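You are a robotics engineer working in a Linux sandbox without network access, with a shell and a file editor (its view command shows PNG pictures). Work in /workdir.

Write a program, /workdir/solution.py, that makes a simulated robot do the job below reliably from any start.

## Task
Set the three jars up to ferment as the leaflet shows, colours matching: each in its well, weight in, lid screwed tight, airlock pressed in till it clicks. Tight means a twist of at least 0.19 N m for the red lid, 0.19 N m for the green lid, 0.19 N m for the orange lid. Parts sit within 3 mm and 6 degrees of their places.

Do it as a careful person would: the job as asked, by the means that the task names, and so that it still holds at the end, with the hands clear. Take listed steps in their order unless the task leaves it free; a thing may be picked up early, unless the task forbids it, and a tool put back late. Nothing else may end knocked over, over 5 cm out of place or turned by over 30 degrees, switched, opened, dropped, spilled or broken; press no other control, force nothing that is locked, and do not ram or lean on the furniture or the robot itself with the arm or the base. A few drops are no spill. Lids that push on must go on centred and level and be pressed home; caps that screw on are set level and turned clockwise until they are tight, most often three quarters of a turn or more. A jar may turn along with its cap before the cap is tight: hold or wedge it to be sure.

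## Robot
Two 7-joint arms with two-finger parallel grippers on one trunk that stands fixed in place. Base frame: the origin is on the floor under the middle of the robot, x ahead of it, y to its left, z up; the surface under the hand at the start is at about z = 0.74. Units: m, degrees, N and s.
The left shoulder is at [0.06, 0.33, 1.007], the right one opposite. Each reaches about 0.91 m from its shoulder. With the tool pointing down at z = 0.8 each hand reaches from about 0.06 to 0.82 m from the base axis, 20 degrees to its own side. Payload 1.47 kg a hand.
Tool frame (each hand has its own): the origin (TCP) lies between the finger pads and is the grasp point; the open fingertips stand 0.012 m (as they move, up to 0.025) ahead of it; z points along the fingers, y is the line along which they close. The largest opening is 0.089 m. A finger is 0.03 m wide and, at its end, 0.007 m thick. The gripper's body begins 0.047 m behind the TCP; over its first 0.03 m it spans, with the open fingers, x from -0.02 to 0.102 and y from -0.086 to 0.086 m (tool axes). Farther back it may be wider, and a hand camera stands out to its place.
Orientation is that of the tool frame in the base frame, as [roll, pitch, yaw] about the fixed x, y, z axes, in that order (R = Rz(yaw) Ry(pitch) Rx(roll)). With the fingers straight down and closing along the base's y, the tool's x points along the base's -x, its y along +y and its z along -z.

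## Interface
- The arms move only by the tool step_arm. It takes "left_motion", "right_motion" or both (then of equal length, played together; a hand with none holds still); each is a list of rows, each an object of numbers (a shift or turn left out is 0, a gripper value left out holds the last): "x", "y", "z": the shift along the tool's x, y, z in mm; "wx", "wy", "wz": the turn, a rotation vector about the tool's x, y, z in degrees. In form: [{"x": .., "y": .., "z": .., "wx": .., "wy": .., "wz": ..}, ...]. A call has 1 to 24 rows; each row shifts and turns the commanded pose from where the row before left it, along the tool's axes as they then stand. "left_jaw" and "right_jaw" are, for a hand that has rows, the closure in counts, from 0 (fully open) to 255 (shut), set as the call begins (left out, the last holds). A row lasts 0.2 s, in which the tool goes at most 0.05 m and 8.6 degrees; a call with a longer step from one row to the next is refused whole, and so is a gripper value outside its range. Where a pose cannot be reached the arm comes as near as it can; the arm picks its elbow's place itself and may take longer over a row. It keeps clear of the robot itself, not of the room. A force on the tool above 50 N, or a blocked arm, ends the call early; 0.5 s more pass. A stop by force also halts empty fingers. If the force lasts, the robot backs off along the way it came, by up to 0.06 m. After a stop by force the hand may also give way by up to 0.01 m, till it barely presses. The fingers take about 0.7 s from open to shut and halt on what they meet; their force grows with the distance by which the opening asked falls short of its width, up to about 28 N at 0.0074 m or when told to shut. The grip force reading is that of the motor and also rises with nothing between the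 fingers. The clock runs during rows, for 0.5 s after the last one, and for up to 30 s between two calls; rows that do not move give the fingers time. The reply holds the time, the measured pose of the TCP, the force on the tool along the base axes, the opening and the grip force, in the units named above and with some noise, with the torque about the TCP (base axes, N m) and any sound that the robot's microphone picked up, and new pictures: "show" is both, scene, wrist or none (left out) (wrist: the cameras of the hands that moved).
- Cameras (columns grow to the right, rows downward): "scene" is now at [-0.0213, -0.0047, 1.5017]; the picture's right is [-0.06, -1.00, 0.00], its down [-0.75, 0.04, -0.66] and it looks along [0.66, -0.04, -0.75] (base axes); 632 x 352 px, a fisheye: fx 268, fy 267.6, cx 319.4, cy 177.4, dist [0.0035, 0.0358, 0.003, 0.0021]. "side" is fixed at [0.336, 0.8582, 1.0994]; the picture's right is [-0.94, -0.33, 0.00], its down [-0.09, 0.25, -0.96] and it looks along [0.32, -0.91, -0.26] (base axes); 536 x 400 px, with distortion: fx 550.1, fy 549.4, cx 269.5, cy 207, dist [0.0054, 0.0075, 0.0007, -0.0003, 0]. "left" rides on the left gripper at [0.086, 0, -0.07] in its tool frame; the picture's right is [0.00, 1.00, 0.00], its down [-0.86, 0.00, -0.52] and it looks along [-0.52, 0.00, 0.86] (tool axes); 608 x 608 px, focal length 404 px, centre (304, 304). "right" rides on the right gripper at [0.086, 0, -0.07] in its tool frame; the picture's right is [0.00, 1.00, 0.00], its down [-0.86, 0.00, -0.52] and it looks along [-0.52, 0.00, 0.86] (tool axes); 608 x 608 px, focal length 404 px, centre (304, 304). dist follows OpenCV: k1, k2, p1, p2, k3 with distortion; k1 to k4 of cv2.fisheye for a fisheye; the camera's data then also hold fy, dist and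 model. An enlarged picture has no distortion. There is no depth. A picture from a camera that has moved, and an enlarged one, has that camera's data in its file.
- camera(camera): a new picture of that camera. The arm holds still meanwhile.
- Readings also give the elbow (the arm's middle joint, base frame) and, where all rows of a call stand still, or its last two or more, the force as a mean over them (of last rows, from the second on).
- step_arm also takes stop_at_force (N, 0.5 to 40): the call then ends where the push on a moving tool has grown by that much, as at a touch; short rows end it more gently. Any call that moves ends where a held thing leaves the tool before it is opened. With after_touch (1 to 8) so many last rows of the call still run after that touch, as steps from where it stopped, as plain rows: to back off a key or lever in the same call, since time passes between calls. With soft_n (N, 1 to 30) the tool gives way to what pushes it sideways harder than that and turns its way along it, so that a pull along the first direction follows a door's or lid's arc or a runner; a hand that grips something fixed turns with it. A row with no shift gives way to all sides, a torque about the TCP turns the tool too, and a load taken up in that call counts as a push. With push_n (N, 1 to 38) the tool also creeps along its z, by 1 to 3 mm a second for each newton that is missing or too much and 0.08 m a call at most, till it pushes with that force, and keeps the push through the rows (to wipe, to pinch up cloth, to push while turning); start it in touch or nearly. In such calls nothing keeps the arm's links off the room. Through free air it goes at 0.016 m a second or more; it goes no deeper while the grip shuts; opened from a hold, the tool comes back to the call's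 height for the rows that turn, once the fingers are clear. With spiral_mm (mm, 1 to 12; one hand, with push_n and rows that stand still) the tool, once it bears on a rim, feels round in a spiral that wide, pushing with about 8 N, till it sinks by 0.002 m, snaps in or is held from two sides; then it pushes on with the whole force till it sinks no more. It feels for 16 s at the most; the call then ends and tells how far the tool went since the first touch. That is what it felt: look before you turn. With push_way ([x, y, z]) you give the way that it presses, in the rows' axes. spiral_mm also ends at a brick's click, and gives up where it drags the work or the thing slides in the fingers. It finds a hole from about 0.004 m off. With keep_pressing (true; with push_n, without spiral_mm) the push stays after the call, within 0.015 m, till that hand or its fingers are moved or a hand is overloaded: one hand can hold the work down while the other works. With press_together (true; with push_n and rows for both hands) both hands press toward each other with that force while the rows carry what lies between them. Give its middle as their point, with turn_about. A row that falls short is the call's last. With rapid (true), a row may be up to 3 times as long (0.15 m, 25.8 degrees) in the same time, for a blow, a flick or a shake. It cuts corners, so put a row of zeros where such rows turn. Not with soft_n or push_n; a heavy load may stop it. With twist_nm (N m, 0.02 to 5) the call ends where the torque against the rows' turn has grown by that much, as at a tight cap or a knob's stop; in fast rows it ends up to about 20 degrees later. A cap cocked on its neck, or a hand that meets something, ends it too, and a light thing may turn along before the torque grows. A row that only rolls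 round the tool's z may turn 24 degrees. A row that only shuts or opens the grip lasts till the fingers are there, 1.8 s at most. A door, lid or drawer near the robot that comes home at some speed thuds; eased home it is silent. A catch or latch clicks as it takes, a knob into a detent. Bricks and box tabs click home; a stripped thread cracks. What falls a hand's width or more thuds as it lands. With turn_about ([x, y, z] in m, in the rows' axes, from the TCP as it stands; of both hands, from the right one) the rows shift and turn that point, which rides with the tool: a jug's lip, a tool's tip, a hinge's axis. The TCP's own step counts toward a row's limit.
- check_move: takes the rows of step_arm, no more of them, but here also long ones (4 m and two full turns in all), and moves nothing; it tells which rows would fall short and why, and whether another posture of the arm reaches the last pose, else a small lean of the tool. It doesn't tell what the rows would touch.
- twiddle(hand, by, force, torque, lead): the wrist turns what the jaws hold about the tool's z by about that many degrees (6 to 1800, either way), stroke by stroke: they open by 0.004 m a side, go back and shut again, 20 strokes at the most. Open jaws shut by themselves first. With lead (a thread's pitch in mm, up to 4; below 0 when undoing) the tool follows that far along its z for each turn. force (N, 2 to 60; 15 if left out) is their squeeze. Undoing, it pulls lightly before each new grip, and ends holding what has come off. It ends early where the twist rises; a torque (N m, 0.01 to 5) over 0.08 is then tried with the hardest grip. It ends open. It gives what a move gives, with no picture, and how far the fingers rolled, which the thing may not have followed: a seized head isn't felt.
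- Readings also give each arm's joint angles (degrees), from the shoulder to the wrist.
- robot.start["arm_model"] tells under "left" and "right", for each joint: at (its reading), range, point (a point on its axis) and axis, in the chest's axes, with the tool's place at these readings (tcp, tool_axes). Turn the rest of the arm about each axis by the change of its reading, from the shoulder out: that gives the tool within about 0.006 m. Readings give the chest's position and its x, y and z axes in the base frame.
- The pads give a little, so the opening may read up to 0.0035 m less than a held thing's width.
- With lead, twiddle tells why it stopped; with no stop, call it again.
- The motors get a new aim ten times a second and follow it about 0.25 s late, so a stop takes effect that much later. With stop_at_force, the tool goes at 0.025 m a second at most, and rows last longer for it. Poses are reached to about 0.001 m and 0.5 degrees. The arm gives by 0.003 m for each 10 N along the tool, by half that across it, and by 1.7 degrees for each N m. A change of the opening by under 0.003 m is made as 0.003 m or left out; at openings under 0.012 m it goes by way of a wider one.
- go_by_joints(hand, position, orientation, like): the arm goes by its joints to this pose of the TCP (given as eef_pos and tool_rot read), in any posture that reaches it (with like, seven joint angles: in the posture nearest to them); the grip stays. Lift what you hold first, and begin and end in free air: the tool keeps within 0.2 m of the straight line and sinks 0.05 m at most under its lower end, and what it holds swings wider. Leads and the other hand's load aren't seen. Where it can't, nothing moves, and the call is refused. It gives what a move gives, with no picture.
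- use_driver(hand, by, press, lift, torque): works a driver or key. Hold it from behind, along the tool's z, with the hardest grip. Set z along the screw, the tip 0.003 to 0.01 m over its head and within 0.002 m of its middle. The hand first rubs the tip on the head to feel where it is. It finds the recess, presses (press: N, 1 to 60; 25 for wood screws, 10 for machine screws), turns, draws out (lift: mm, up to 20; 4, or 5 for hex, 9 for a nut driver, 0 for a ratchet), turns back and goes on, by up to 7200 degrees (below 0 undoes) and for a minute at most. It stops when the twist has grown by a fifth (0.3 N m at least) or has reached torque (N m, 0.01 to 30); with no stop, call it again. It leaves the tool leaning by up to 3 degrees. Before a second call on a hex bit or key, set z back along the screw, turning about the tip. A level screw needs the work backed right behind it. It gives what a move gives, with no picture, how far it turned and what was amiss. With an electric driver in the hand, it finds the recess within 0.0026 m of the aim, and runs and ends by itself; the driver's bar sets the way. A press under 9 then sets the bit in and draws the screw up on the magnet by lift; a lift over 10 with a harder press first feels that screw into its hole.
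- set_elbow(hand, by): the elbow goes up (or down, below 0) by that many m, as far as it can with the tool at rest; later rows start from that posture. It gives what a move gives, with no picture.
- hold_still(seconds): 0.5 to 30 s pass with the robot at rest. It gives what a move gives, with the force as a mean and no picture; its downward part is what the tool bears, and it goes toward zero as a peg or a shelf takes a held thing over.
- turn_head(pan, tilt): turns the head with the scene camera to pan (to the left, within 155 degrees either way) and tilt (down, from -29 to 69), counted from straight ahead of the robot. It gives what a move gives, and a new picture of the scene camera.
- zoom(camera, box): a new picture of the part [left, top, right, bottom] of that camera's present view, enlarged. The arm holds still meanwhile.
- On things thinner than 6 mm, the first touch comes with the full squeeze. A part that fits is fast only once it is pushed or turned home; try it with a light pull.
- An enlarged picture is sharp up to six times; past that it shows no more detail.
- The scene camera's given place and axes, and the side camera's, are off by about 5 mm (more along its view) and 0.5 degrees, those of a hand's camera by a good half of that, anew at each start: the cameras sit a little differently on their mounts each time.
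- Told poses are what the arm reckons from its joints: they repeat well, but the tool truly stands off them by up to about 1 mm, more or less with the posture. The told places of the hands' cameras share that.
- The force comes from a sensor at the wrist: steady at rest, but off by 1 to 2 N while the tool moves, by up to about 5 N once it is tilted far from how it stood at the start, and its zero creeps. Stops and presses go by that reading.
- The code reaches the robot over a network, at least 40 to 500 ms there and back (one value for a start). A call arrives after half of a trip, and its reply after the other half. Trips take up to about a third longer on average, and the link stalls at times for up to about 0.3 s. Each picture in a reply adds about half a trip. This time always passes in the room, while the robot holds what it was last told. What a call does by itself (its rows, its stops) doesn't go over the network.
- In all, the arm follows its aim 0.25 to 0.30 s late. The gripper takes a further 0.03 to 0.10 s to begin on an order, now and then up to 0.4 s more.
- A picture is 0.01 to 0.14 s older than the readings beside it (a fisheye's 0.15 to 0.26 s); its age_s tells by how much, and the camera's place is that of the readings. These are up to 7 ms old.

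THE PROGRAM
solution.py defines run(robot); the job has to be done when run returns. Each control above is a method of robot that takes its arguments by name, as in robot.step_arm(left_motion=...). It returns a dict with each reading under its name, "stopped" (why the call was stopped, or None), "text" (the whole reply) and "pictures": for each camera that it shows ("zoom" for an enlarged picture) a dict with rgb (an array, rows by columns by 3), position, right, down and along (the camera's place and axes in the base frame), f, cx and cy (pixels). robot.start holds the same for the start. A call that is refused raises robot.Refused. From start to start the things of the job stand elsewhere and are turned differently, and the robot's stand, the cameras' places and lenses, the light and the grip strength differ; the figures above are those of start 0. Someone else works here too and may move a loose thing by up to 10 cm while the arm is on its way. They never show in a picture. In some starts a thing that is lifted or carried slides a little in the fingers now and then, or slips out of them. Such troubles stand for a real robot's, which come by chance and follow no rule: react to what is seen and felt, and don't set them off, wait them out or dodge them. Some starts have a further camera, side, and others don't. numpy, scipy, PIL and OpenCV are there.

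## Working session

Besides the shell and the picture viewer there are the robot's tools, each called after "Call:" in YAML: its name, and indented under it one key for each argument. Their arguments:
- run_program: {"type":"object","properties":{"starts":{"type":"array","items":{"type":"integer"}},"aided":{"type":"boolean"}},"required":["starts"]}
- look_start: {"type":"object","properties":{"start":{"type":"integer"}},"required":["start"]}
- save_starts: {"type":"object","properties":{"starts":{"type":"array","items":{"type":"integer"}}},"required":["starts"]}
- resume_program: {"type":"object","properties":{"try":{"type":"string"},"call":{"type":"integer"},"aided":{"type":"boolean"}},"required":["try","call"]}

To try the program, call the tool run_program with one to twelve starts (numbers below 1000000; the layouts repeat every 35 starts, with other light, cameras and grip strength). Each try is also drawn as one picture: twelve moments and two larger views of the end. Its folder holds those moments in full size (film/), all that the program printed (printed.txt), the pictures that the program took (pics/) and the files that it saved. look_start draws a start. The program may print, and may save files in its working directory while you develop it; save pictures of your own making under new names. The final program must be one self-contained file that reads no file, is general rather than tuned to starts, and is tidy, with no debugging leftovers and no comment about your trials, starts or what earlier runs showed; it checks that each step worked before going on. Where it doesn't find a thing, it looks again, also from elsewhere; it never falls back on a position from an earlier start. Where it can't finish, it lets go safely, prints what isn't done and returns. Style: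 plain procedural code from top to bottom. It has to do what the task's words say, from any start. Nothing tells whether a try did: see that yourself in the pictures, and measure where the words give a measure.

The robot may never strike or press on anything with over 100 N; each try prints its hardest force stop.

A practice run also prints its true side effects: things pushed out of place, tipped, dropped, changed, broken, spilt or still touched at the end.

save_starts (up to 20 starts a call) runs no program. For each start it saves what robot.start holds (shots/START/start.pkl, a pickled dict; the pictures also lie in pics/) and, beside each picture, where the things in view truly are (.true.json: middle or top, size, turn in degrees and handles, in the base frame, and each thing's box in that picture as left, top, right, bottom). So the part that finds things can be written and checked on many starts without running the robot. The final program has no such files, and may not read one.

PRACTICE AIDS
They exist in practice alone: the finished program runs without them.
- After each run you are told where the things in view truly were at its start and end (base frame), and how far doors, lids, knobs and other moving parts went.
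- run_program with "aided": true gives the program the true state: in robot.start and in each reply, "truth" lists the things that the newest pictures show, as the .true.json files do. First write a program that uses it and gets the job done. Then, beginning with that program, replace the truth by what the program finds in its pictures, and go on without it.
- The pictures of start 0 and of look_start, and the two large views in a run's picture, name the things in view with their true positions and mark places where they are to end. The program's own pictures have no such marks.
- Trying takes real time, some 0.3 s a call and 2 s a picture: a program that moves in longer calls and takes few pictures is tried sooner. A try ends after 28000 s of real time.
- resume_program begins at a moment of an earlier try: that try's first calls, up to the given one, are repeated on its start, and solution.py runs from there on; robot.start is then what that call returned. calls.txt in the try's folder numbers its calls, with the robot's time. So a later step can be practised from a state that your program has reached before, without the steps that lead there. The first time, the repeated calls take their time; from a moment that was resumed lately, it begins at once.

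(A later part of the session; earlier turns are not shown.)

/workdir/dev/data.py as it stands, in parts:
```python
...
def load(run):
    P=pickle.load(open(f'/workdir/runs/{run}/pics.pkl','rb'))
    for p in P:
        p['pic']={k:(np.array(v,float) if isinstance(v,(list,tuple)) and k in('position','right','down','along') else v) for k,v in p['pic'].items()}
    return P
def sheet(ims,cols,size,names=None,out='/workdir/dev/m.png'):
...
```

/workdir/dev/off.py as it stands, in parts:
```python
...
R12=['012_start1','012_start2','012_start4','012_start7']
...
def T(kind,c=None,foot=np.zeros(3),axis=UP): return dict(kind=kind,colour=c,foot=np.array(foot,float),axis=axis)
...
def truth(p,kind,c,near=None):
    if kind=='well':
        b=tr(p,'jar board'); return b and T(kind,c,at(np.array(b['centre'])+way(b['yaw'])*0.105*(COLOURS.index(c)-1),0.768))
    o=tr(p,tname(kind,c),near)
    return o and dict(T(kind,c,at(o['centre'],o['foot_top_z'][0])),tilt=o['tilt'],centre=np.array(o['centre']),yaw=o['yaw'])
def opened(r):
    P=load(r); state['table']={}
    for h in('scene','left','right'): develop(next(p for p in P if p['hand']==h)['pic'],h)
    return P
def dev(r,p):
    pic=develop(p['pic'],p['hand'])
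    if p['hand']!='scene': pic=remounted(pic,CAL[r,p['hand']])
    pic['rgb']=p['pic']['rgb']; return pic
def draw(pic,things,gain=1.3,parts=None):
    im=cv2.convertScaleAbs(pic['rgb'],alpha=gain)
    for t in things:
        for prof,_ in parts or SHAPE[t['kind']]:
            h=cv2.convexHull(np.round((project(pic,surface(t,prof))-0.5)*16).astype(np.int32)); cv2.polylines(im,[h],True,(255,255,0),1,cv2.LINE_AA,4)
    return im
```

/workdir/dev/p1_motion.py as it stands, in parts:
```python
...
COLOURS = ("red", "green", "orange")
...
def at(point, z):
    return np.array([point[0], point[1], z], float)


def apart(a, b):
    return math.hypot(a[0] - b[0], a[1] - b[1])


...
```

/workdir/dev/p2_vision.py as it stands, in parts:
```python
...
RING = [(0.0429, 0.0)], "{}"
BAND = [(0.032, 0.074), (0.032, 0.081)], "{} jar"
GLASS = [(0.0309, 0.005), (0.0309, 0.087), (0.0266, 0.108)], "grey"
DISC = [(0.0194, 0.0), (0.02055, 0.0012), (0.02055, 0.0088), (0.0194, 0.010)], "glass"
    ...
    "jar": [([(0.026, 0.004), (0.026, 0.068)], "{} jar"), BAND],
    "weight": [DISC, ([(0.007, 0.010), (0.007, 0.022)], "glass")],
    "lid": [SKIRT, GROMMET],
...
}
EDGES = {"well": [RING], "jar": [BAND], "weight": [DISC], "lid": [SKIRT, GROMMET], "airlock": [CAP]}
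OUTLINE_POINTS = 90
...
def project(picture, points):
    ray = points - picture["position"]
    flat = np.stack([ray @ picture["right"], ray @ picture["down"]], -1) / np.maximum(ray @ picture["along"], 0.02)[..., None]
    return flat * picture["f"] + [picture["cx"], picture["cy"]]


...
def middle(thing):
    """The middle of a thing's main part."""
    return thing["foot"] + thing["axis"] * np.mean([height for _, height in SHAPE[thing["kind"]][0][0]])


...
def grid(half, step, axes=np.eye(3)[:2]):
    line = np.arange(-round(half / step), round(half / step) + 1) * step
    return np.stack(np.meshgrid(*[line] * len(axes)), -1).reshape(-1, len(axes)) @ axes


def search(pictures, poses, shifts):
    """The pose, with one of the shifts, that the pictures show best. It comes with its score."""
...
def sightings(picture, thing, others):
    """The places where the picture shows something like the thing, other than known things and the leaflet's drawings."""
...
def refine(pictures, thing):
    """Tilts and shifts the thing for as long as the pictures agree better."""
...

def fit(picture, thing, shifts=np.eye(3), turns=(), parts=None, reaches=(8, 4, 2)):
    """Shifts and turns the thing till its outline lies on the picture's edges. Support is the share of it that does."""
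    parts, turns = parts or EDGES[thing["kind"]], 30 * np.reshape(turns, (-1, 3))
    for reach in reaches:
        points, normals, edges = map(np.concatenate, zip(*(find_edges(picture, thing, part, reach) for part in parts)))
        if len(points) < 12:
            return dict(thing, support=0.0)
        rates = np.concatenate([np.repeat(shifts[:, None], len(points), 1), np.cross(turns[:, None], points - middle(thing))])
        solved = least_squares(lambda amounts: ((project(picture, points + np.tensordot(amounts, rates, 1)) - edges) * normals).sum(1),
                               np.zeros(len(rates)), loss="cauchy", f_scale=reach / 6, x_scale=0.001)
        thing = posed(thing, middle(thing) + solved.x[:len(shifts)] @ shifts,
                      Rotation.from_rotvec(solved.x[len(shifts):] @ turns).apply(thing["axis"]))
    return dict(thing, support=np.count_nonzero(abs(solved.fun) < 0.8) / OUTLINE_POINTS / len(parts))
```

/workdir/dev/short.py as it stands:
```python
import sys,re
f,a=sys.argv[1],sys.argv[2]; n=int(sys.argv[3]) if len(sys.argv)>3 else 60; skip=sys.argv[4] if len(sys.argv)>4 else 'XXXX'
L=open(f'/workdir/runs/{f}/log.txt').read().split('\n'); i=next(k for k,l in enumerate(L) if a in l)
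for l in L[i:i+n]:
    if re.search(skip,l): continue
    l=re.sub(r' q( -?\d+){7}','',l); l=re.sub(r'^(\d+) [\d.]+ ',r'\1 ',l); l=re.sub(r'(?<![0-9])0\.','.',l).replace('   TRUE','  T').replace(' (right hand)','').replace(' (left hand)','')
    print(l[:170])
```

View /workdir/dev/m.png

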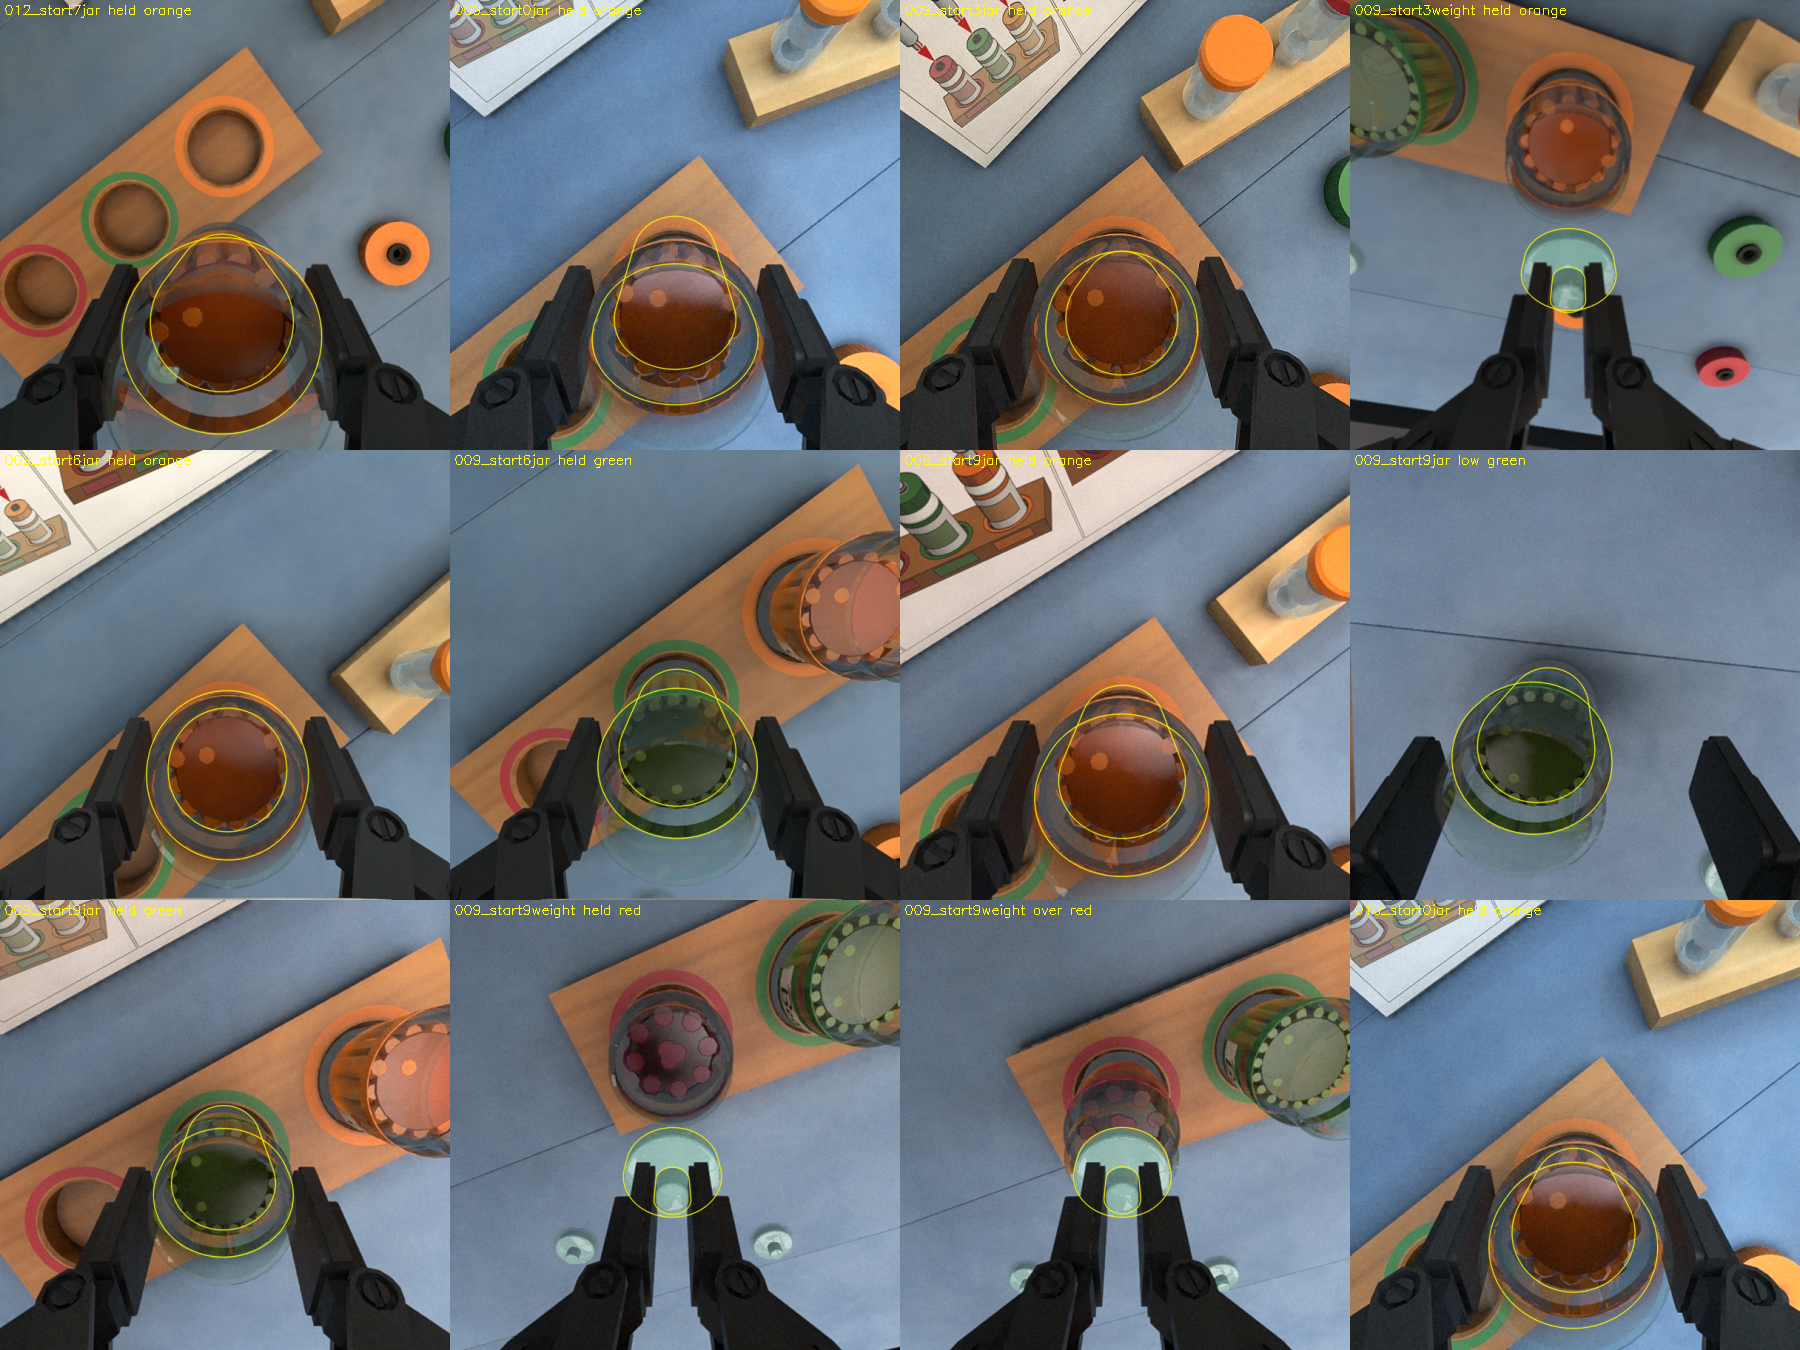

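```bash
cd /workdir/dev && python3 - <<'EOF'
s=open('p2_vision.py').read()
s=s.replace('''    "weight": [DISC, (''','''    "mouth": [GLASS, ([(0.024, 0.070)], None)],
    "weight": [DISC, (''')
s=s.replace('EDGES = {"well": [RING], "jar": [BAND], ','EDGES = {"well": [RING], "jar": [BAND], "mouth": [GLASS], ')
s=s.replace('reaches=(8, 4, 2)','reaches=(10, 5, 2)')
open('p2_vision.py','w').write(s)
EOF
cat > t13.py <<'EOF'
from off import *
S=collections.defaultdict(list); ims=[];n=[]; rng=np.random.default_rng(1)
for r in R12:
    P=opened(r)
    for i,p in enumerate(P):
        w=p['tag'].split()
        if w[0]!='top' or w[1] not in('well','weighted') or p['pic']['position'][2]>1.005: continue
        c=w[-1]; pic=dev(r,p); t=truth(p,'jar',c)
        e=dict(t,kind='mouth',foot=at(t['foot'],0.748)+[*rng.uniform(-.005,.005,2),0])
        f=search([pic],[e],grid(0.03,0.001)); g=fit(pic,f); h=fit(pic,f,np.eye(3)[:2])
        ring=search([pic],[truth(p,'well',c)],grid(0.03,0.001)); ring=fit(pic,ring)
        wt=fit(pic,search([pic],[T('weight',c,at(t['foot'],0.818))],grid(0.02,0.001)))
        print(r,p['tag'],'%.3f'%pic['position'][2],'score %.2f'%f['score'],((f['foot']-t['foot'])*1000).round(1)[:2],'sup %.2f'%g['support'],((g['foot']-t['foot'])*1000).round(1),'%.2f'%h['support'],((h['foot']-t['foot'])*1000).round(1)[:2],'ring %.2f %.2f'%(ring['score'],ring['support']),'wt %.2f %.2f'%(wt['score'],wt['support']),((wt['foot']-at(h['foot'],0.818))*1000).round(1) if wt['support']>.5 else '')
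        if pic['position'][2]<0.99: ims.append(draw(pic,[g])[:400,100:500]); n.append(r+p['tag'])
sheet(ims[:16],4,400,n)
EOF
python3 t13.py
```

```text
012_start1 top well orange 0.999 score 0.58 [ 0.1 -2.5] sup 1.00 [-0.1 -1.8 -1.6] 0.57 [-0.4 -1.8] ring 0.04 0.20 wt 0.00 0.00 
012_start1 top well orange 0.984 score 0.57 [ 0.4 -3.5] sup 1.00 [-0.5 -1.9 -0.8] 0.84 [-0.6 -1.8] ring 0.05 0.16 wt 0.00 0.00 
012_start1 top well green 0.997 score 0.67 [ 0.1 -1.8] sup 1.00 [ 0.1 -2.  -1.2] 0.60 [-0.1 -1.8] ring 0.04 0.00 wt 0.49 0.53 [ 0.2 -0.1  2.1]
012_start1 top well green 0.984 score 0.64 [-0.7 -1.9] sup 1.00 [ 0.3 -1.8 -0.9] 0.68 [ 0.1 -1.8] ring 0.04 0.08 wt 0.47 0.54 [ 0.2 -0.1  1.1]
012_start1 top well red 0.998 score 0.64 [ 0.5 -0.7] sup 1.00 [ 0.3 -1.5 -1.3] 0.61 [ 0.2 -1.4] ring 0.09 0.17 wt 0.00 0.00 
012_start1 top well red 0.982 score 0.60 [-0.5 -1.6] sup 1.00 [ 0.  -1.4 -0.8] 0.72 [-0.1 -1.3] ring 0.09 0.11 wt 0.00 0.00 
012_start1 top weighted red 0.998 score 0.71 [ 0.3 -2.1] sup 1.00 [ 0.2 -1.1 -1.3] 0.66 [-0.  -1.1] ring 0.10 0.13 wt 0.95 0.97 [ 0.1  1.4 -0.2]
012_start1 top weighted red 0.984 score 0.70 [ 1.  -1.5] sup 1.00 [ 0.3 -1.  -1.5] 0.52 [ 0.4 -0.6] ring 0.11 0.21 wt 0.94 0.97 [-0.4  1.  -0.5]
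012_start2 top well orange 1.001 score 0.58 [-0.7  0. ] sup 1.00 [-0.7 -0.2 -0.9] 0.92 [-0.8 -0.3] ring 0.09 0.17 wt 0.00 0.00 
012_start2 top well orange 0.985 score 0.57 [0.  0.6] sup 1.00 [-0.3 -0.1 -1.2] 0.61 [-0.3 -0.4] ring 0.11 0.16 wt 0.00 0.00 
012_start2 top well green 1.001 score 0.63 [-0.5  0.8] sup 0.91 [0.4 0.6 0.5] 0.82 [0.3 0.6] ring 0.07 0.14 wt 0.13 0.00 
012_start2 top well green 0.985 score 0.64 [-0.1 -0.2] sup 1.00 [-0.1  0.7 -1.1] 0.61 [-0.2  0.8] ring 0.07 0.09 wt 0.15 0.00 
012_start2 top well red 1.001 score 0.65 [-1.4  0.2] sup 1.00 [-0.4  0.6 -0.9] 0.91 [-0.5  0.7] ring 0.11 0.12 wt 0.00 0.00 
012_start2 top well red 0.986 score 0.67 [0.4 0.8] sup 1.00 [-0.1  0.4 -0.9] 0.67 [-0.1  0.2] ring 0.11 0.00 wt 0.00 0.00 
012_start2 top weighted red 1.001 score 0.73 [ 0.6 -0.3] sup 1.00 [ 0.1  0.9 -1.6] 0.57 [-0.2  0.8] ring 0.10 0.22 wt 0.95 1.00 [ 0.  -0.1  0.8]
012_start2 top weighted red 0.986 score 0.69 [0.2 1.2] sup 1.00 [ 0.3  0.8 -1.3] 0.61 [0.1 0.9] ring 0.10 0.17 wt 0.94 1.00 [-0.1 -0.3  0.6]
012_start4 top well orange 1.008 score 0.59 [-0.8  1.8] sup 0.97 [-0.3  1.4 -0.8] 0.91 [-0.3  1.5] ring 0.05 0.13 wt 0.00 0.00 
012_start4 top well orange 0.993 score 0.58 [-0.9  1.2] sup 1.00 [-0.5  1.4 -0.5] 0.98 [-0.5  1.5] ring 0.05 0.10 wt 0.00 0.00 
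012_start4 top well green 1.008 score 0.63 [-0.6  2.3] sup 1.00 [-0.3  1.8  0.5] 1.00 [-0.3  1.8] ring 0.05 0.10 wt 0.33 0.50 
012_start4 top well green 0.993 score 0.61 [-0.4  2.6] sup 1.00 [-0.3  2.  -0.4] 1.00 [-0.3  1.9] ring 0.07 0.08 wt 0.32 0.46 
012_start4 top well red 1.008 score 0.65 [-0.6  1.5] sup 1.00 [-0.8  1.9 -0.5] 1.00 [-0.9  1.9] ring 0.08 0.17 wt 0.00 0.00 
012_start4 top well red 0.993 score 0.65 [-1.1  2.6] sup 1.00 [-0.8  1.8 -0.3] 1.00 [-0.8  1.8] ring 0.09 0.18 wt 0.00 0.00 
012_start4 top weighted red 1.008 score 0.68 [-1.6  2.1] sup 1.00 [-1.3  1.5 -0.6] 1.00 [-1.3  1.5] ring 0.09 0.27 wt 0.96 0.99 [-0.5  0.4  0.8]
012_start4 top weighted red 0.993 score 0.69 [-0.9  0.5] sup 1.00 [-1.2  1.4 -0.5] 1.00 [-1.2  1.4] ring 0.10 0.21 wt 0.96 1.00 [-0.6  0.4  0.8]
012_start7 top well orange 0.996 score 0.57 [0.5 0.2] sup 1.00 [-0.4  0.2 -0.5] 0.99 [-0.4  0.3] ring 0.11 0.20 wt 0.00 0.00 
012_start7 top well orange 0.980 score 0.58 [-1.2 -0.1] sup 0.99 [-0.4  0.4 -0.4] 0.97 [-0.5  0.5] ring 0.14 0.21 wt 0.00 0.00 
012_start7 top well green 0.996 score 0.71 [-0.1  0. ] sup 1.00 [-0.7  0.4  0. ] 1.00 [-0.7  0.4] ring 0.10 0.11 wt 0.11 0.00 
012_start7 top well green 0.982 score 0.68 [-0.1  0.8] sup 1.00 [-0.8  0.5 -0.4] 0.96 [-0.9  0.5] ring 0.10 0.14 wt 0.14 0.00 
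012_start7 top well red 0.997 score 0.68 [-1.4 -0.4] sup 1.00 [-0.5  0.5 -0.3] 1.00 [-0.5  0.5] ring 0.12 0.17 wt 0.00 0.00 
012_start7 top well red 0.982 score 0.63 [-1.2  0.7] sup 1.00 [-0.7  0.4 -0.1] 1.00 [-0.7  0.4] ring 0.12 0.08 wt 0.00 0.00 
012_start7 top weighted red 0.996 score 0.73 [-0.3  0.1] sup 1.00 [-0.6 -0.6 -0.6] 0.97 [-0.6 -0.6] ring 0.10 0.18 wt 0.95 1.00 [-0.1 -0.4  1.2]
012_start7 top weighted red 0.981 score 0.70 [-0.5 -0.8] sup 1.00 [-0.6 -0.1 -0.3] 1.00 [-0.7 -0. ] ring 0.10 0.10 wt 0.94 1.00 [-0.1 -0.5  1.3]
```

View /workdir/dev/m.png

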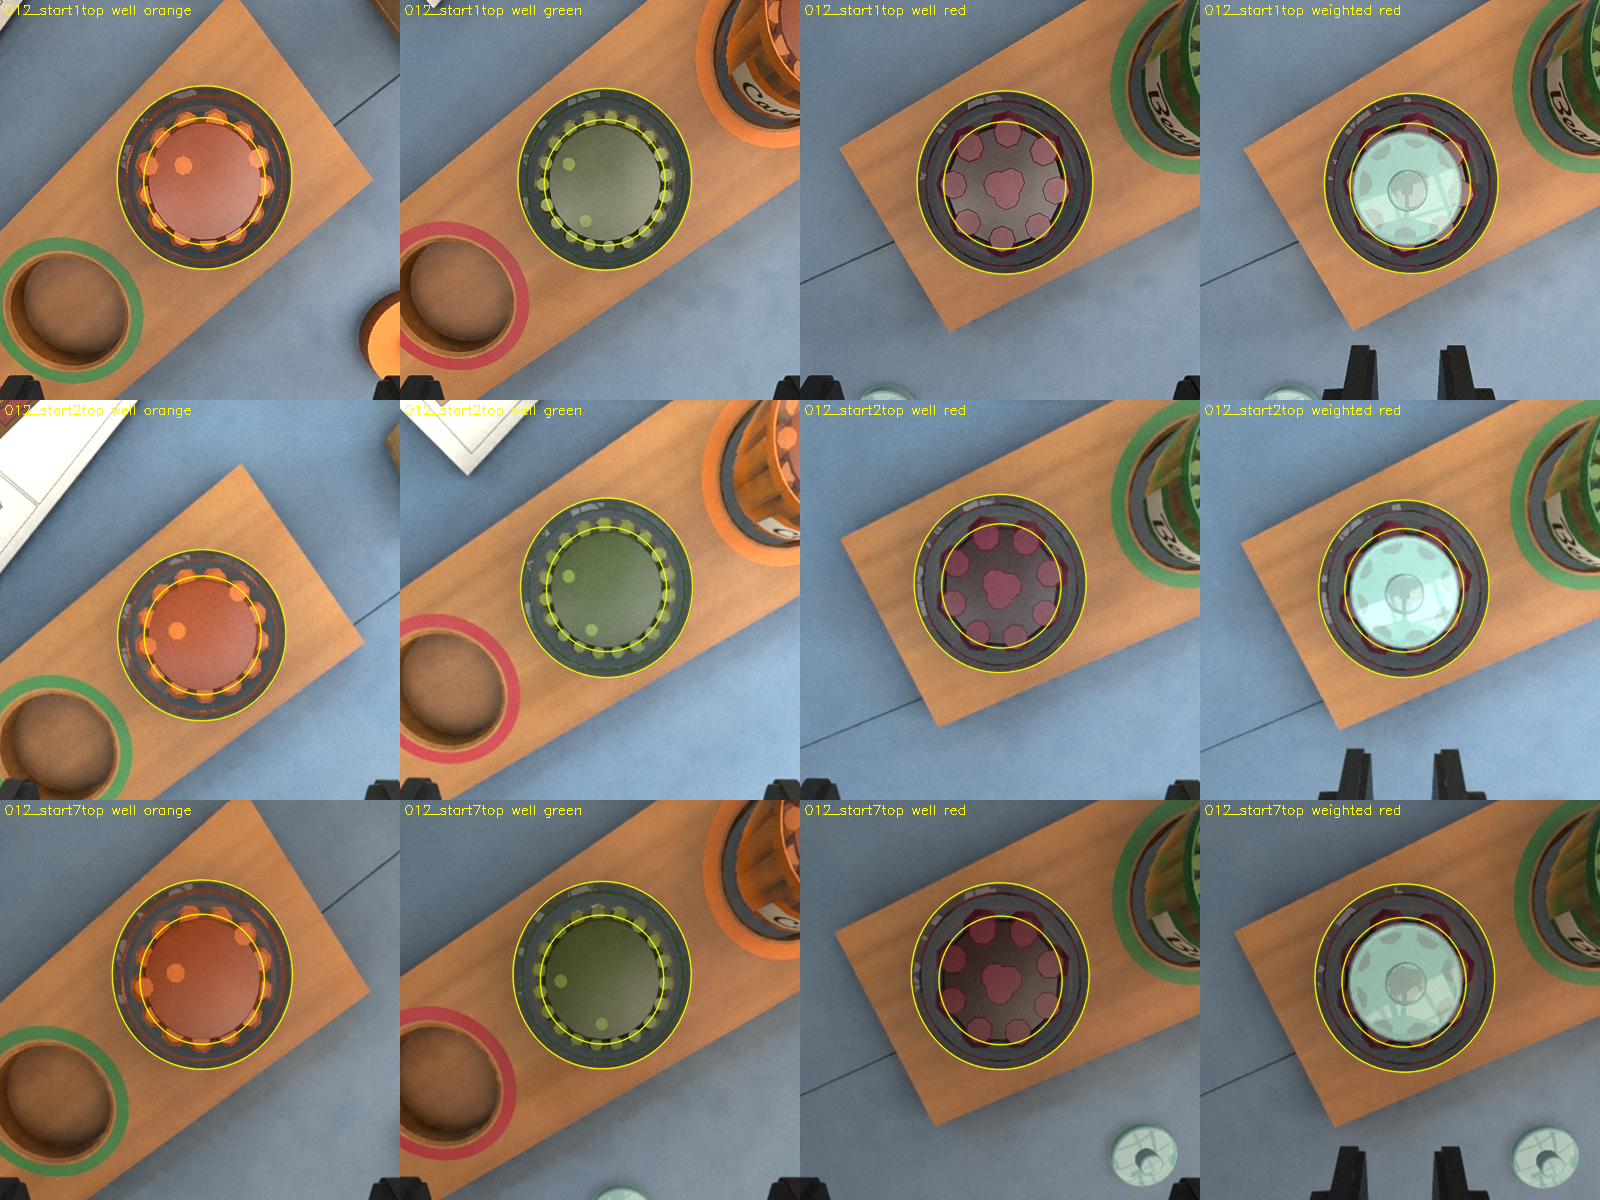

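```bash
cd /workdir/dev && cat > t14.py <<'EOF'
from off import *
ims=[];n=[]; t0=time.time()
for r in R12:
    P=opened(r)
    for i,p in enumerate(P[:-1]):
        w=p['tag'].split()
        if w[0]!='fallen' or P[i+1]['tag']!=p['tag']: continue
        kind=w[-1]; c={'beet':'red','bean':'green','glass':None}.get(w[1],w[1]); pic=dev(r,p); pic2=dev(r,P[i+1])
        t=truth(p,kind,c,pic['position'])
        if not t: continue
        others=[truth(p,k,cc) for k in('jar','lid','airlock') for cc in COLOURS if (k,cc)!=(kind,c)]; others=[o for o in others if o and o['tilt']<3]
        F=sorted(sightings(pic,T(kind,c),others),key=lambda f:-f['score']+apart(middle(f),t['centre']))
        if not F: print(r,i,p['tag'],'none',t['tilt']); continue
        f=F[0]; g=refine([pic,pic2],f); tl=lambda f:math.degrees(math.acos(np.clip(f['axis'][2],-1,1))); hd=lambda f:math.degrees(math.atan2(f['axis'][1],f['axis'][0]))
        H={'jar':.054,'weight':.011,'lid':.010,'airlock':.0415}[kind]
        print(r[4:],i,p['tag'][7:],'true',t['tilt'],'| %.0f %.0f %.2f sup %.2f'%(tl(f),hd(f),f['score'],fit(pic,f)['support']),((f['foot']+H*f['axis']-t['centre'])*1000).round(),'| %.0f %.0f %.2f'%(tl(g),hd(g),g['score']),((g['foot']+H*g['axis']-t['centre'])*1000).round(),[round(x['score'],2) for x in F[1:]])
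        if t['tilt']>3:
            u,v=project(pic,t['centre']); ims.append(cv2.getRectSubPix(draw(pic,[f]),(260,260),(float(u),float(v)))); n.append(r[4:]+' '+str(i))
print(time.time()-t0); sheet(ims[:24],6,310,n)
EOF
python3 t14.py
```

```text
start1 48 glass weight true 0 | 0 0 0.89 sup 1.00 [ 1. -1.  0.] | 12 53 0.67 [  2.  -1. -18.] [0.79]
start1 53 glass weight true 139 | 0 0 0.86 sup 0.36 [ 2.  2. -1.] | 10 53 0.78 [  2.   3. -14.] [0.78]
012_start1 56 fallen beet jar none 0
start1 59 bean jar true 90 | 90 80 0.75 sup 0.48 [ 1. -1. -1.] | 90 80 0.75 [ 1. -1.  5.] []
start2 48 glass weight true 0 | 0 0 0.87 sup 1.00 [0. 1. 0.] | 13 143 0.69 [ -1.   1. -15.] [0.91]
start2 53 glass weight true 0 | 0 0 0.87 sup 1.00 [-1.  1.  0.] | 15 -117 0.65 [-1. -1. -8.] [0.92]
012_start2 56 fallen beet jar none 0
start2 59 bean jar true 90 | 90 100 0.68 sup 0.21 [-2.  1. -1.] | 78 95 0.70 [-2.  1. 19.] []
start2 63 red lid true 180 | 180 0 0.78 sup 0.50 [ 1. -0.  0.] | 177 53 0.39 [  6.   5. -22.] []
start2 67 green lid true 0 | 0 0 0.92 sup 1.00 [0. 0. 0.] | 16 -167 0.83 [2. 0. 8.] []
012_start2 71 fallen orange lid none 180
start2 75 red airlock true 0 | 0 0 0.87 sup 1.00 [ 0.  0. 11.] | 11 -64 0.82 [-3.  7. 18.] []
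start2 79 green airlock true 88 | 88 120 0.53 sup 0.74 [ 0. -1. -1.] | 83 125 0.59 [-1. -1. -2.] []
start4 48 glass weight true 0 | 0 0 0.90 sup 1.00 [-1.  2.  0.] | 24 175 0.86 [-3.  2. 27.] [0.9]
start4 53 glass weight true 0 | 0 0 0.89 sup 1.00 [-0.  1.  0.] | 25 16 0.90 [ 2.  2. 16.] [0.9]
012_start4 56 fallen beet jar none 0
start4 59 bean jar true 90 | 90 -160 0.65 sup 0.14 [-1.  2. -1.] | 90 -155 0.67 [-2. -0.  7.] []
start4 63 red lid true 180 | 180 0 0.69 sup 0.50 [1. 0. 0.] | 135 -30 0.60 [ 1.  1. 33.] []
start7 48 glass weight true 0 | 0 0 0.85 sup 1.00 [-1. -0.  0.] | 10 53 0.87 [-0.  0. -1.] [0.91]
start7 53 glass weight true 0 | 0 0 0.86 sup 1.00 [-1.  1.  0.] | 25 16 0.77 [ 2.  1. 29.] [0.89]
start7 56 beet jar true 90 | 90 0 0.47 sup 0.58 [ 0. -0.  0.] | 82 0 0.32 [-3. -2. 46.] [0.47, 0.42]
start7 59 bean jar true 90 | 90 -100 0.67 sup 0.28 [ 1. -2. -1.] | 88 -110 0.66 [-2. -1. 23.] []
9.617537260055542
```

View /workdir/dev/m.png

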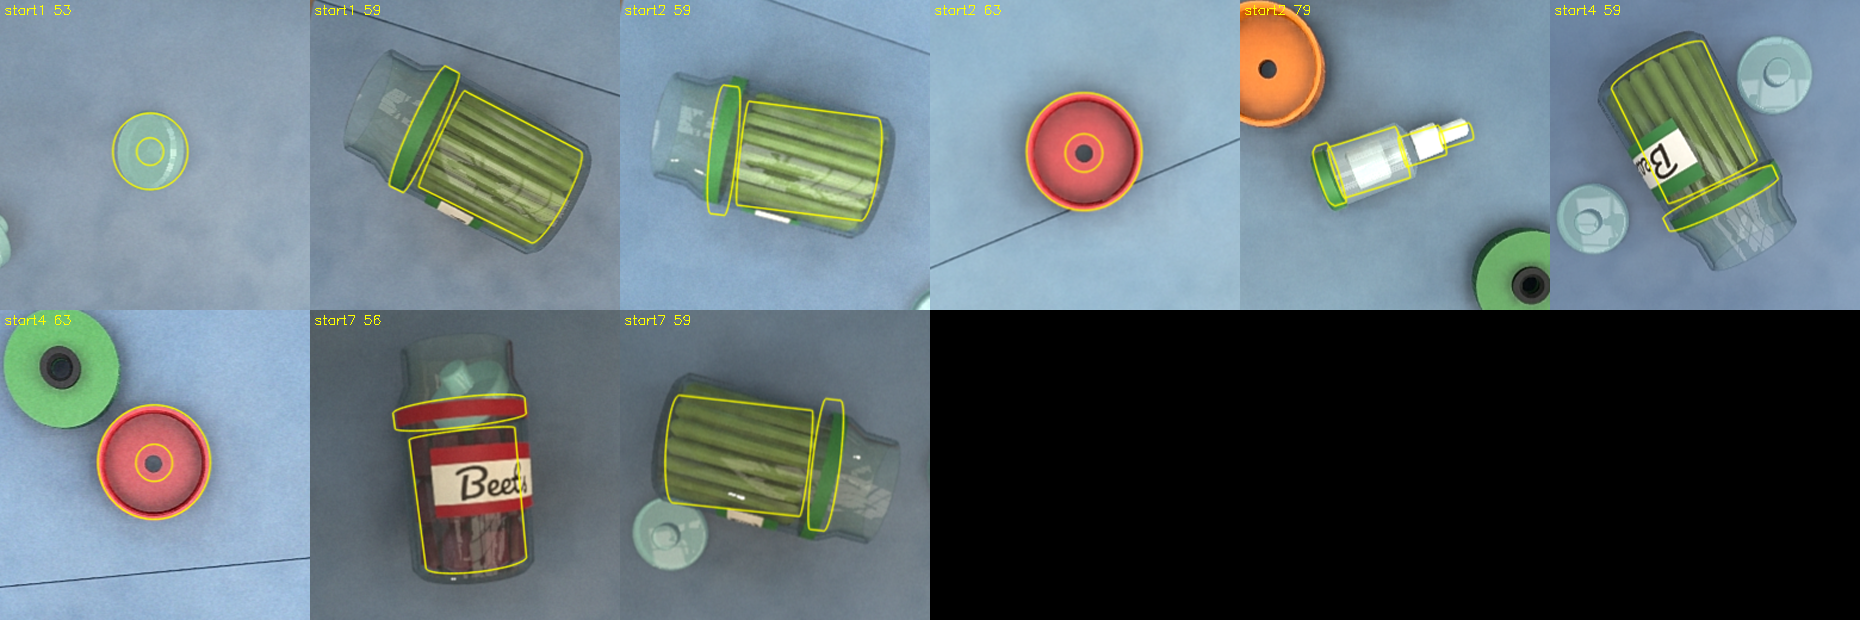

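```bash
cd /workdir && grep -h -o -i "heard[^|]*" runs/*/log.txt | cut -c1-90 | sort | uniq -c | sort -rn | head; grep -h -o "stopped[^|]*" runs/*/log.txt | sed 's/[0-9.]\+/N/g' | cut -c1-200 | sort | uniq -c | sort -rn | head -12; python3 dev/short.py 011_start6 "airlock over red" 26; python3 - <<'EOF'
import pickle
s=pickle.load(open('shots/0/start.pkl','rb')); print([k for k in s]); print({k:(v if k!='rgb' else v.shape) for k,v in s['pictures']['scene'].items()})
for i in range(1,20,3):
    p=pickle.load(open(f'shots/{i}/start.pkl','rb'))['pictures']['scene']; print(p['rgb'].shape,p['f'],p['cx'],p['cy'])
EOF
```

```text
     32 heard: thud
      2 heard: snap
      1 heard: thud, thud
      1 heard: thud stopped in row 4 (left hand): the held thing left the tool; the commanded pose
     46 stopped in row N (left hand): the force on the tool changed by as much as was asked; 
     28 stopped in row N (right hand): the force on the tool changed by as much as was asked; 
     10 stopped in row N (right hand): the torque grew by the amount asked; the commanded pose is now the measured one
      2 stopped in row N (left hand): the held thing left the tool; the commanded pose is now the measured one
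      1 stopped in row N (right hand): the force on the tool passed its limit at N N (the readings are from after the stop); the commanded pose is now the measured one
SNAP 60 airlock over red
381 r .7144 .0586 .935 | -179.9 -20.2 30.6 F -.3 -.1 1.3 T .03 .06 .01 g .0323 stopped in row 9: the force on the tool changed by as much as was asked; 
SNAP 61 airlock touch red
  T red lid [.714, .059, .854] -172.0 0 [.844, .864]
  T red airlock [.715, .058, .904] -53.0 1 [.862, .946]
383 r .7144 .0586 .9349 | -179.9 -20.3 30.6 F -.5 -.1 2.6 T .03 .05 .02 g .0323
384 r .7142 .0587 .9348 | -179.9 -20.3 30.6 F -1.1 -.2 4.6 T -.03 .06 .0 g .0323
385 r .7142 .0587 .9347 | -179.9 -20.3 30.6 F -1.2 -.4 5.9 T -.06 .12 .0 g .0323
386 r .7142 .0587 .9347 | -179.9 -20.4 30.6 F -1.5 -.7 6.8 T -.05 .11 .0 g .0323
387 r .714 .0589 .9274 | -179.8 -20.2 30.6 F -1.4 .4 .5 T .06 .03 .0 g .0323
388 r .7145 .0588 .9255 | -179.8 -20.1 30.6 F -1.8 -.4 1.2 T .07 .03 .01 g .0323
389 r .7143 .0588 .924 | -179.8 -20.1 30.6 F -1.5 .1 .8 T .01 .06 -.01 g .0323
390 r .7139 .0589 .9224 | -179.8 -20.1 30.6 F -1.5 .2 1.0 T -.02 .08 -.02 g .0323
391 r .7143 .0589 .922 | -179.7 -20.1 30.6 F -2.4 -.1 2.9 T -.01 .11 -.02 g .0323
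392 r .7139 .0589 .9219 | -179.8 -20.1 30.6 F -2.0 -.2 3.6 T .0 .16 -.01 g .0323
393 r .714 .059 .9217 | -179.7 -20.1 30.6 F -3.0 -1.2 6.0 T .05 .25 .02 g .0323
394 r .7139 .0591 .9217 | -179.7 -20.2 30.6 F -2.7 -1.2 6.4 T .03 .21 .01 g .0323
395 r .714 .0592 .9216 | -179.7 -20.4 30.6 F -2.9 -1.4 8.3 T .03 .23 .01 g .0323
396 r .7141 .0593 .9216 | -179.8 -20.4 30.6 F -3.4 -1.6 9.4 T .03 .22 .01 g .0323
SNAP 62 airlock in red
  T red lid [.714, .059, .854] -171.0 0 [.844, .864]
  T red airlock [.715, .059, .891] -53.0 0 [.849, .932]
398 r .7141 .059 .9218 | -179.7 -20.4 30.5 F -.7 -.6 .7 T .06 -.05 .01 g .0548
399 r .7143 .0594 .9797 | 179.9 -20.2 30.7 F -.3 -.1 1.2 T -.02 .01 -.01 g .0548
SNAP 63 airlock set red
  T beet jar [.714, .058, .802] -111.0 0 [.748, .856]
['stopped', 'text', 't', 'left_eef_pos', 'left_tool_rot', 'left_contact_force', 'left_wrist_torque', 'left_finger_gap', 'left_grip_force', 'left_joint angles', 'left_elbow', 'right_eef_pos', 'right_tool_rot', 'right_contact_force', 'right_wrist_torque', 'right_finger_gap', 'right_grip_force', 'right_joint angles', 'right_elbow', 'chest position', 'chest axes', 'head pan, tilt', 'pictures', 'arm_model']
{'position': array([-0.0213, -0.0047,  1.5017]), 'right': array([-0.0572, -0.9984,  0.    ]), 'down': array([-0.7461,  0.0428, -0.6644]), 'along': array([ 0.6633, -0.038 , -0.7474]), 'f': 268.0, 'cx': 319.4, 'cy': 177.4, 'fy': 267.6, 'dist': array([0.0035, 0.0358, 0.003 , 0.0021]), 'model': 'fisheye', 'age_s': 0.206, 'rgb': (352, 632, 3)}
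(352, 632, 3) 268.0 319.4 177.4
(352, 632, 3) 268.0 319.4 177.4
(352, 632, 3) 268.0 319.4 177.4
(352, 632, 3) 268.0 319.4 177.4
(352, 632, 3) 268.0 319.4 177.4
(352, 632, 3) 268.0 319.4 177.4
(352, 632, 3) 268.0 319.4 177.4
```

```bash
cd /workdir && python3 dev/short.py 011_start6 "lid on red" 75 "SNAP|jar|hold_still" | cut -c1-150 | tail -42; cat runs/011_start6/printed.txt | tail -5
```

```text
308 r .7095 .0517 .8758 | 179.9 -20.2 75.8 F -.2 -.3 .9 T -.02 -.03 .02 g .0601
309 r .7096 .0517 .8757 | 179.8 -20.2 75.8 F -1.9 -1.5 5.3 T -.02 .06 .02 g .0601
310 r .7048 .0601 .8748 | 180.0 -20.5 -14.4 F .7 -1.5 5.5 T -.18 .18 .06 g .0601
  T red lid [.712, .058, .857] 131.0 0 [.847, .867]
312 r .7041 .0602 .875 | 179.9 -20.3 -14.3 F 2.0 -.8 .8 T .01 -.05 .04 g .0601
313 r .7037 .0607 .8744 | 179.9 -20.3 -14.3 F .1 -.1 .5 T .01 .06 .0 g .0739
314 r .7089 .0515 .8748 | 179.7 -20.0 75.6 F -.9 .0 1.2 T -.07 -.1 -.04 g .0739
315 r .7094 .0515 .8759 | 179.6 -20.1 75.6 F .8 -1.5 3.2 T -.12 -.11 -.06 g .0601
316 r .7098 .0514 .8758 | 179.7 -20.3 75.7 F -.1 -2.2 6.9 T -.04 .04 -.01 g .0601
317 r .7042 .0606 .8747 | -180.0 -20.5 -14.3 F 1.8 -1.9 6.8 T -.09 .07 .05 g .0601
  T red lid [.712, .059, .856] 41.0 0 [.846, .866]
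319 r .7044 .0606 .8747 | 180.0 -20.4 -14.3 F 1.6 -.9 2.9 T .01 -.01 .04 g .0601
320 r .7035 .0609 .8735 | 179.9 -19.9 -14.3 F .2 -.7 .7 T .11 .07 .03 g .0739
321 r .7095 .0523 .8748 | -179.9 -20.3 75.5 F -.4 .0 1.0 T -.04 -.05 -.02 g .0739
322 r .7094 .0519 .8742 | 180.0 -20.1 75.5 F -.2 -1.8 1.1 T -.11 -.07 -.03 g .0601
323 r .7099 .0514 .8742 | -179.9 -20.3 75.5 F -1.8 -2.5 7.3 T .0 .1 -.01 g .0601
324 r .7044 .0601 .8729 | -179.8 -20.5 -14.5 F .1 -3.1 7.3 T .06 .0 .07 g .0601
  T red lid [.712, .058, .855] -49.0 0 [.845, .865]
326 r .7044 .0602 .8729 | -179.8 -20.4 -14.5 F 2.3 -1.7 2.6 T .14 -.1 .07 g .0601
327 r .7034 .0602 .8719 | -179.9 -19.9 -14.4 F -.2 -.5 .6 T .08 .02 .02 g .0739
328 r .7088 .0519 .8722 | -179.8 -20.0 75.6 F -.3 -.4 .8 T .02 -.02 -.01 g .0739
329 r .7096 .0514 .8726 | -179.7 -20.0 75.5 F .6 -.2 3.0 T .0 .02 -.03 g .0601
330 r .7098 .0514 .8726 | -179.7 -20.1 75.5 F -1.5 -1.4 7.9 T .02 .08 -.03 g .0601
331 r .7042 .0584 .8716 | -179.8 -20.4 -.6 F .6 .1 1.2 T .11 -.04 .0 g .0601 stopped in row 13: the torque grew by the amount asked; the commanded pos
  T red lid [.712, .058, .854] -125.0 0 [.844, .864]
333 r .7043 .0584 .8716 | -179.8 -20.4 -.7 F -.1 -.6 .8 T .08 .03 .03 g .0739
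334 r .7076 .0523 .8724 | 179.8 -20.1 50.6 F -.8 -.2 .9 T .0 -.07 -.03 g .0739
335 r .7073 .0525 .872 | 179.7 -20.1 50.8 F -.9 .0 .7 T -.04 -.06 -.01 g .0601
336 r .7079 .0526 .8721 | 179.9 -20.0 50.7 F -2.9 -1.0 6.5 T -.11 -.09 -.04 g .0601
337 r .7078 .0528 .8719 | 179.8 -20.4 47.1 F -1.5 .3 6.1 T -.05 -.08 .17 g .0601
   torque [-.04 -.11  .08] [-1.7  .3  6.2]
339 r .7077 .0531 .8719 | 179.7 -20.4 43.3 F -1.3 -.2 6.2 T -.07 -.21 .2 g .0601
   torque [-.1  -.19  .08] [-1.1  .5  6.1]
341 r .7077 .0536 .8719 | 179.6 -20.5 39.1 F -1.3 -.3 5.9 T -.18 -.18 .2 g .0601
   torque [-.17 -.18  .11] [-1.2 -.2  5.7]
343 r .7078 .0535 .872 | 179.8 -20.3 35.0 F -.8 -1.0 5.4 T -.1 -.14 .22 g .0601
   torque [-.07 -.13  .15] [-.9 -.9  5.5]
345 r .7072 .0541 .872 | 179.8 -20.4 30.9 F -.5 -.1 5.4 T -.04 -.18 .22 g .0601
   torque [-.06 -.12  .04] [-.6  .3  6.1]
347 r .7067 .0548 .8719 | 179.7 -20.3 27.3 F -.4 .2 5.7 T -.01 -.1 .25 g .0601
   torque [ .   -.1   .16] [-.4  .1  5.7]
349 r .7066 .0549 .8719 | 179.6 -20.4 23.1 F .1 .5 5.6 T -.07 -.1 .23 g .0601
```

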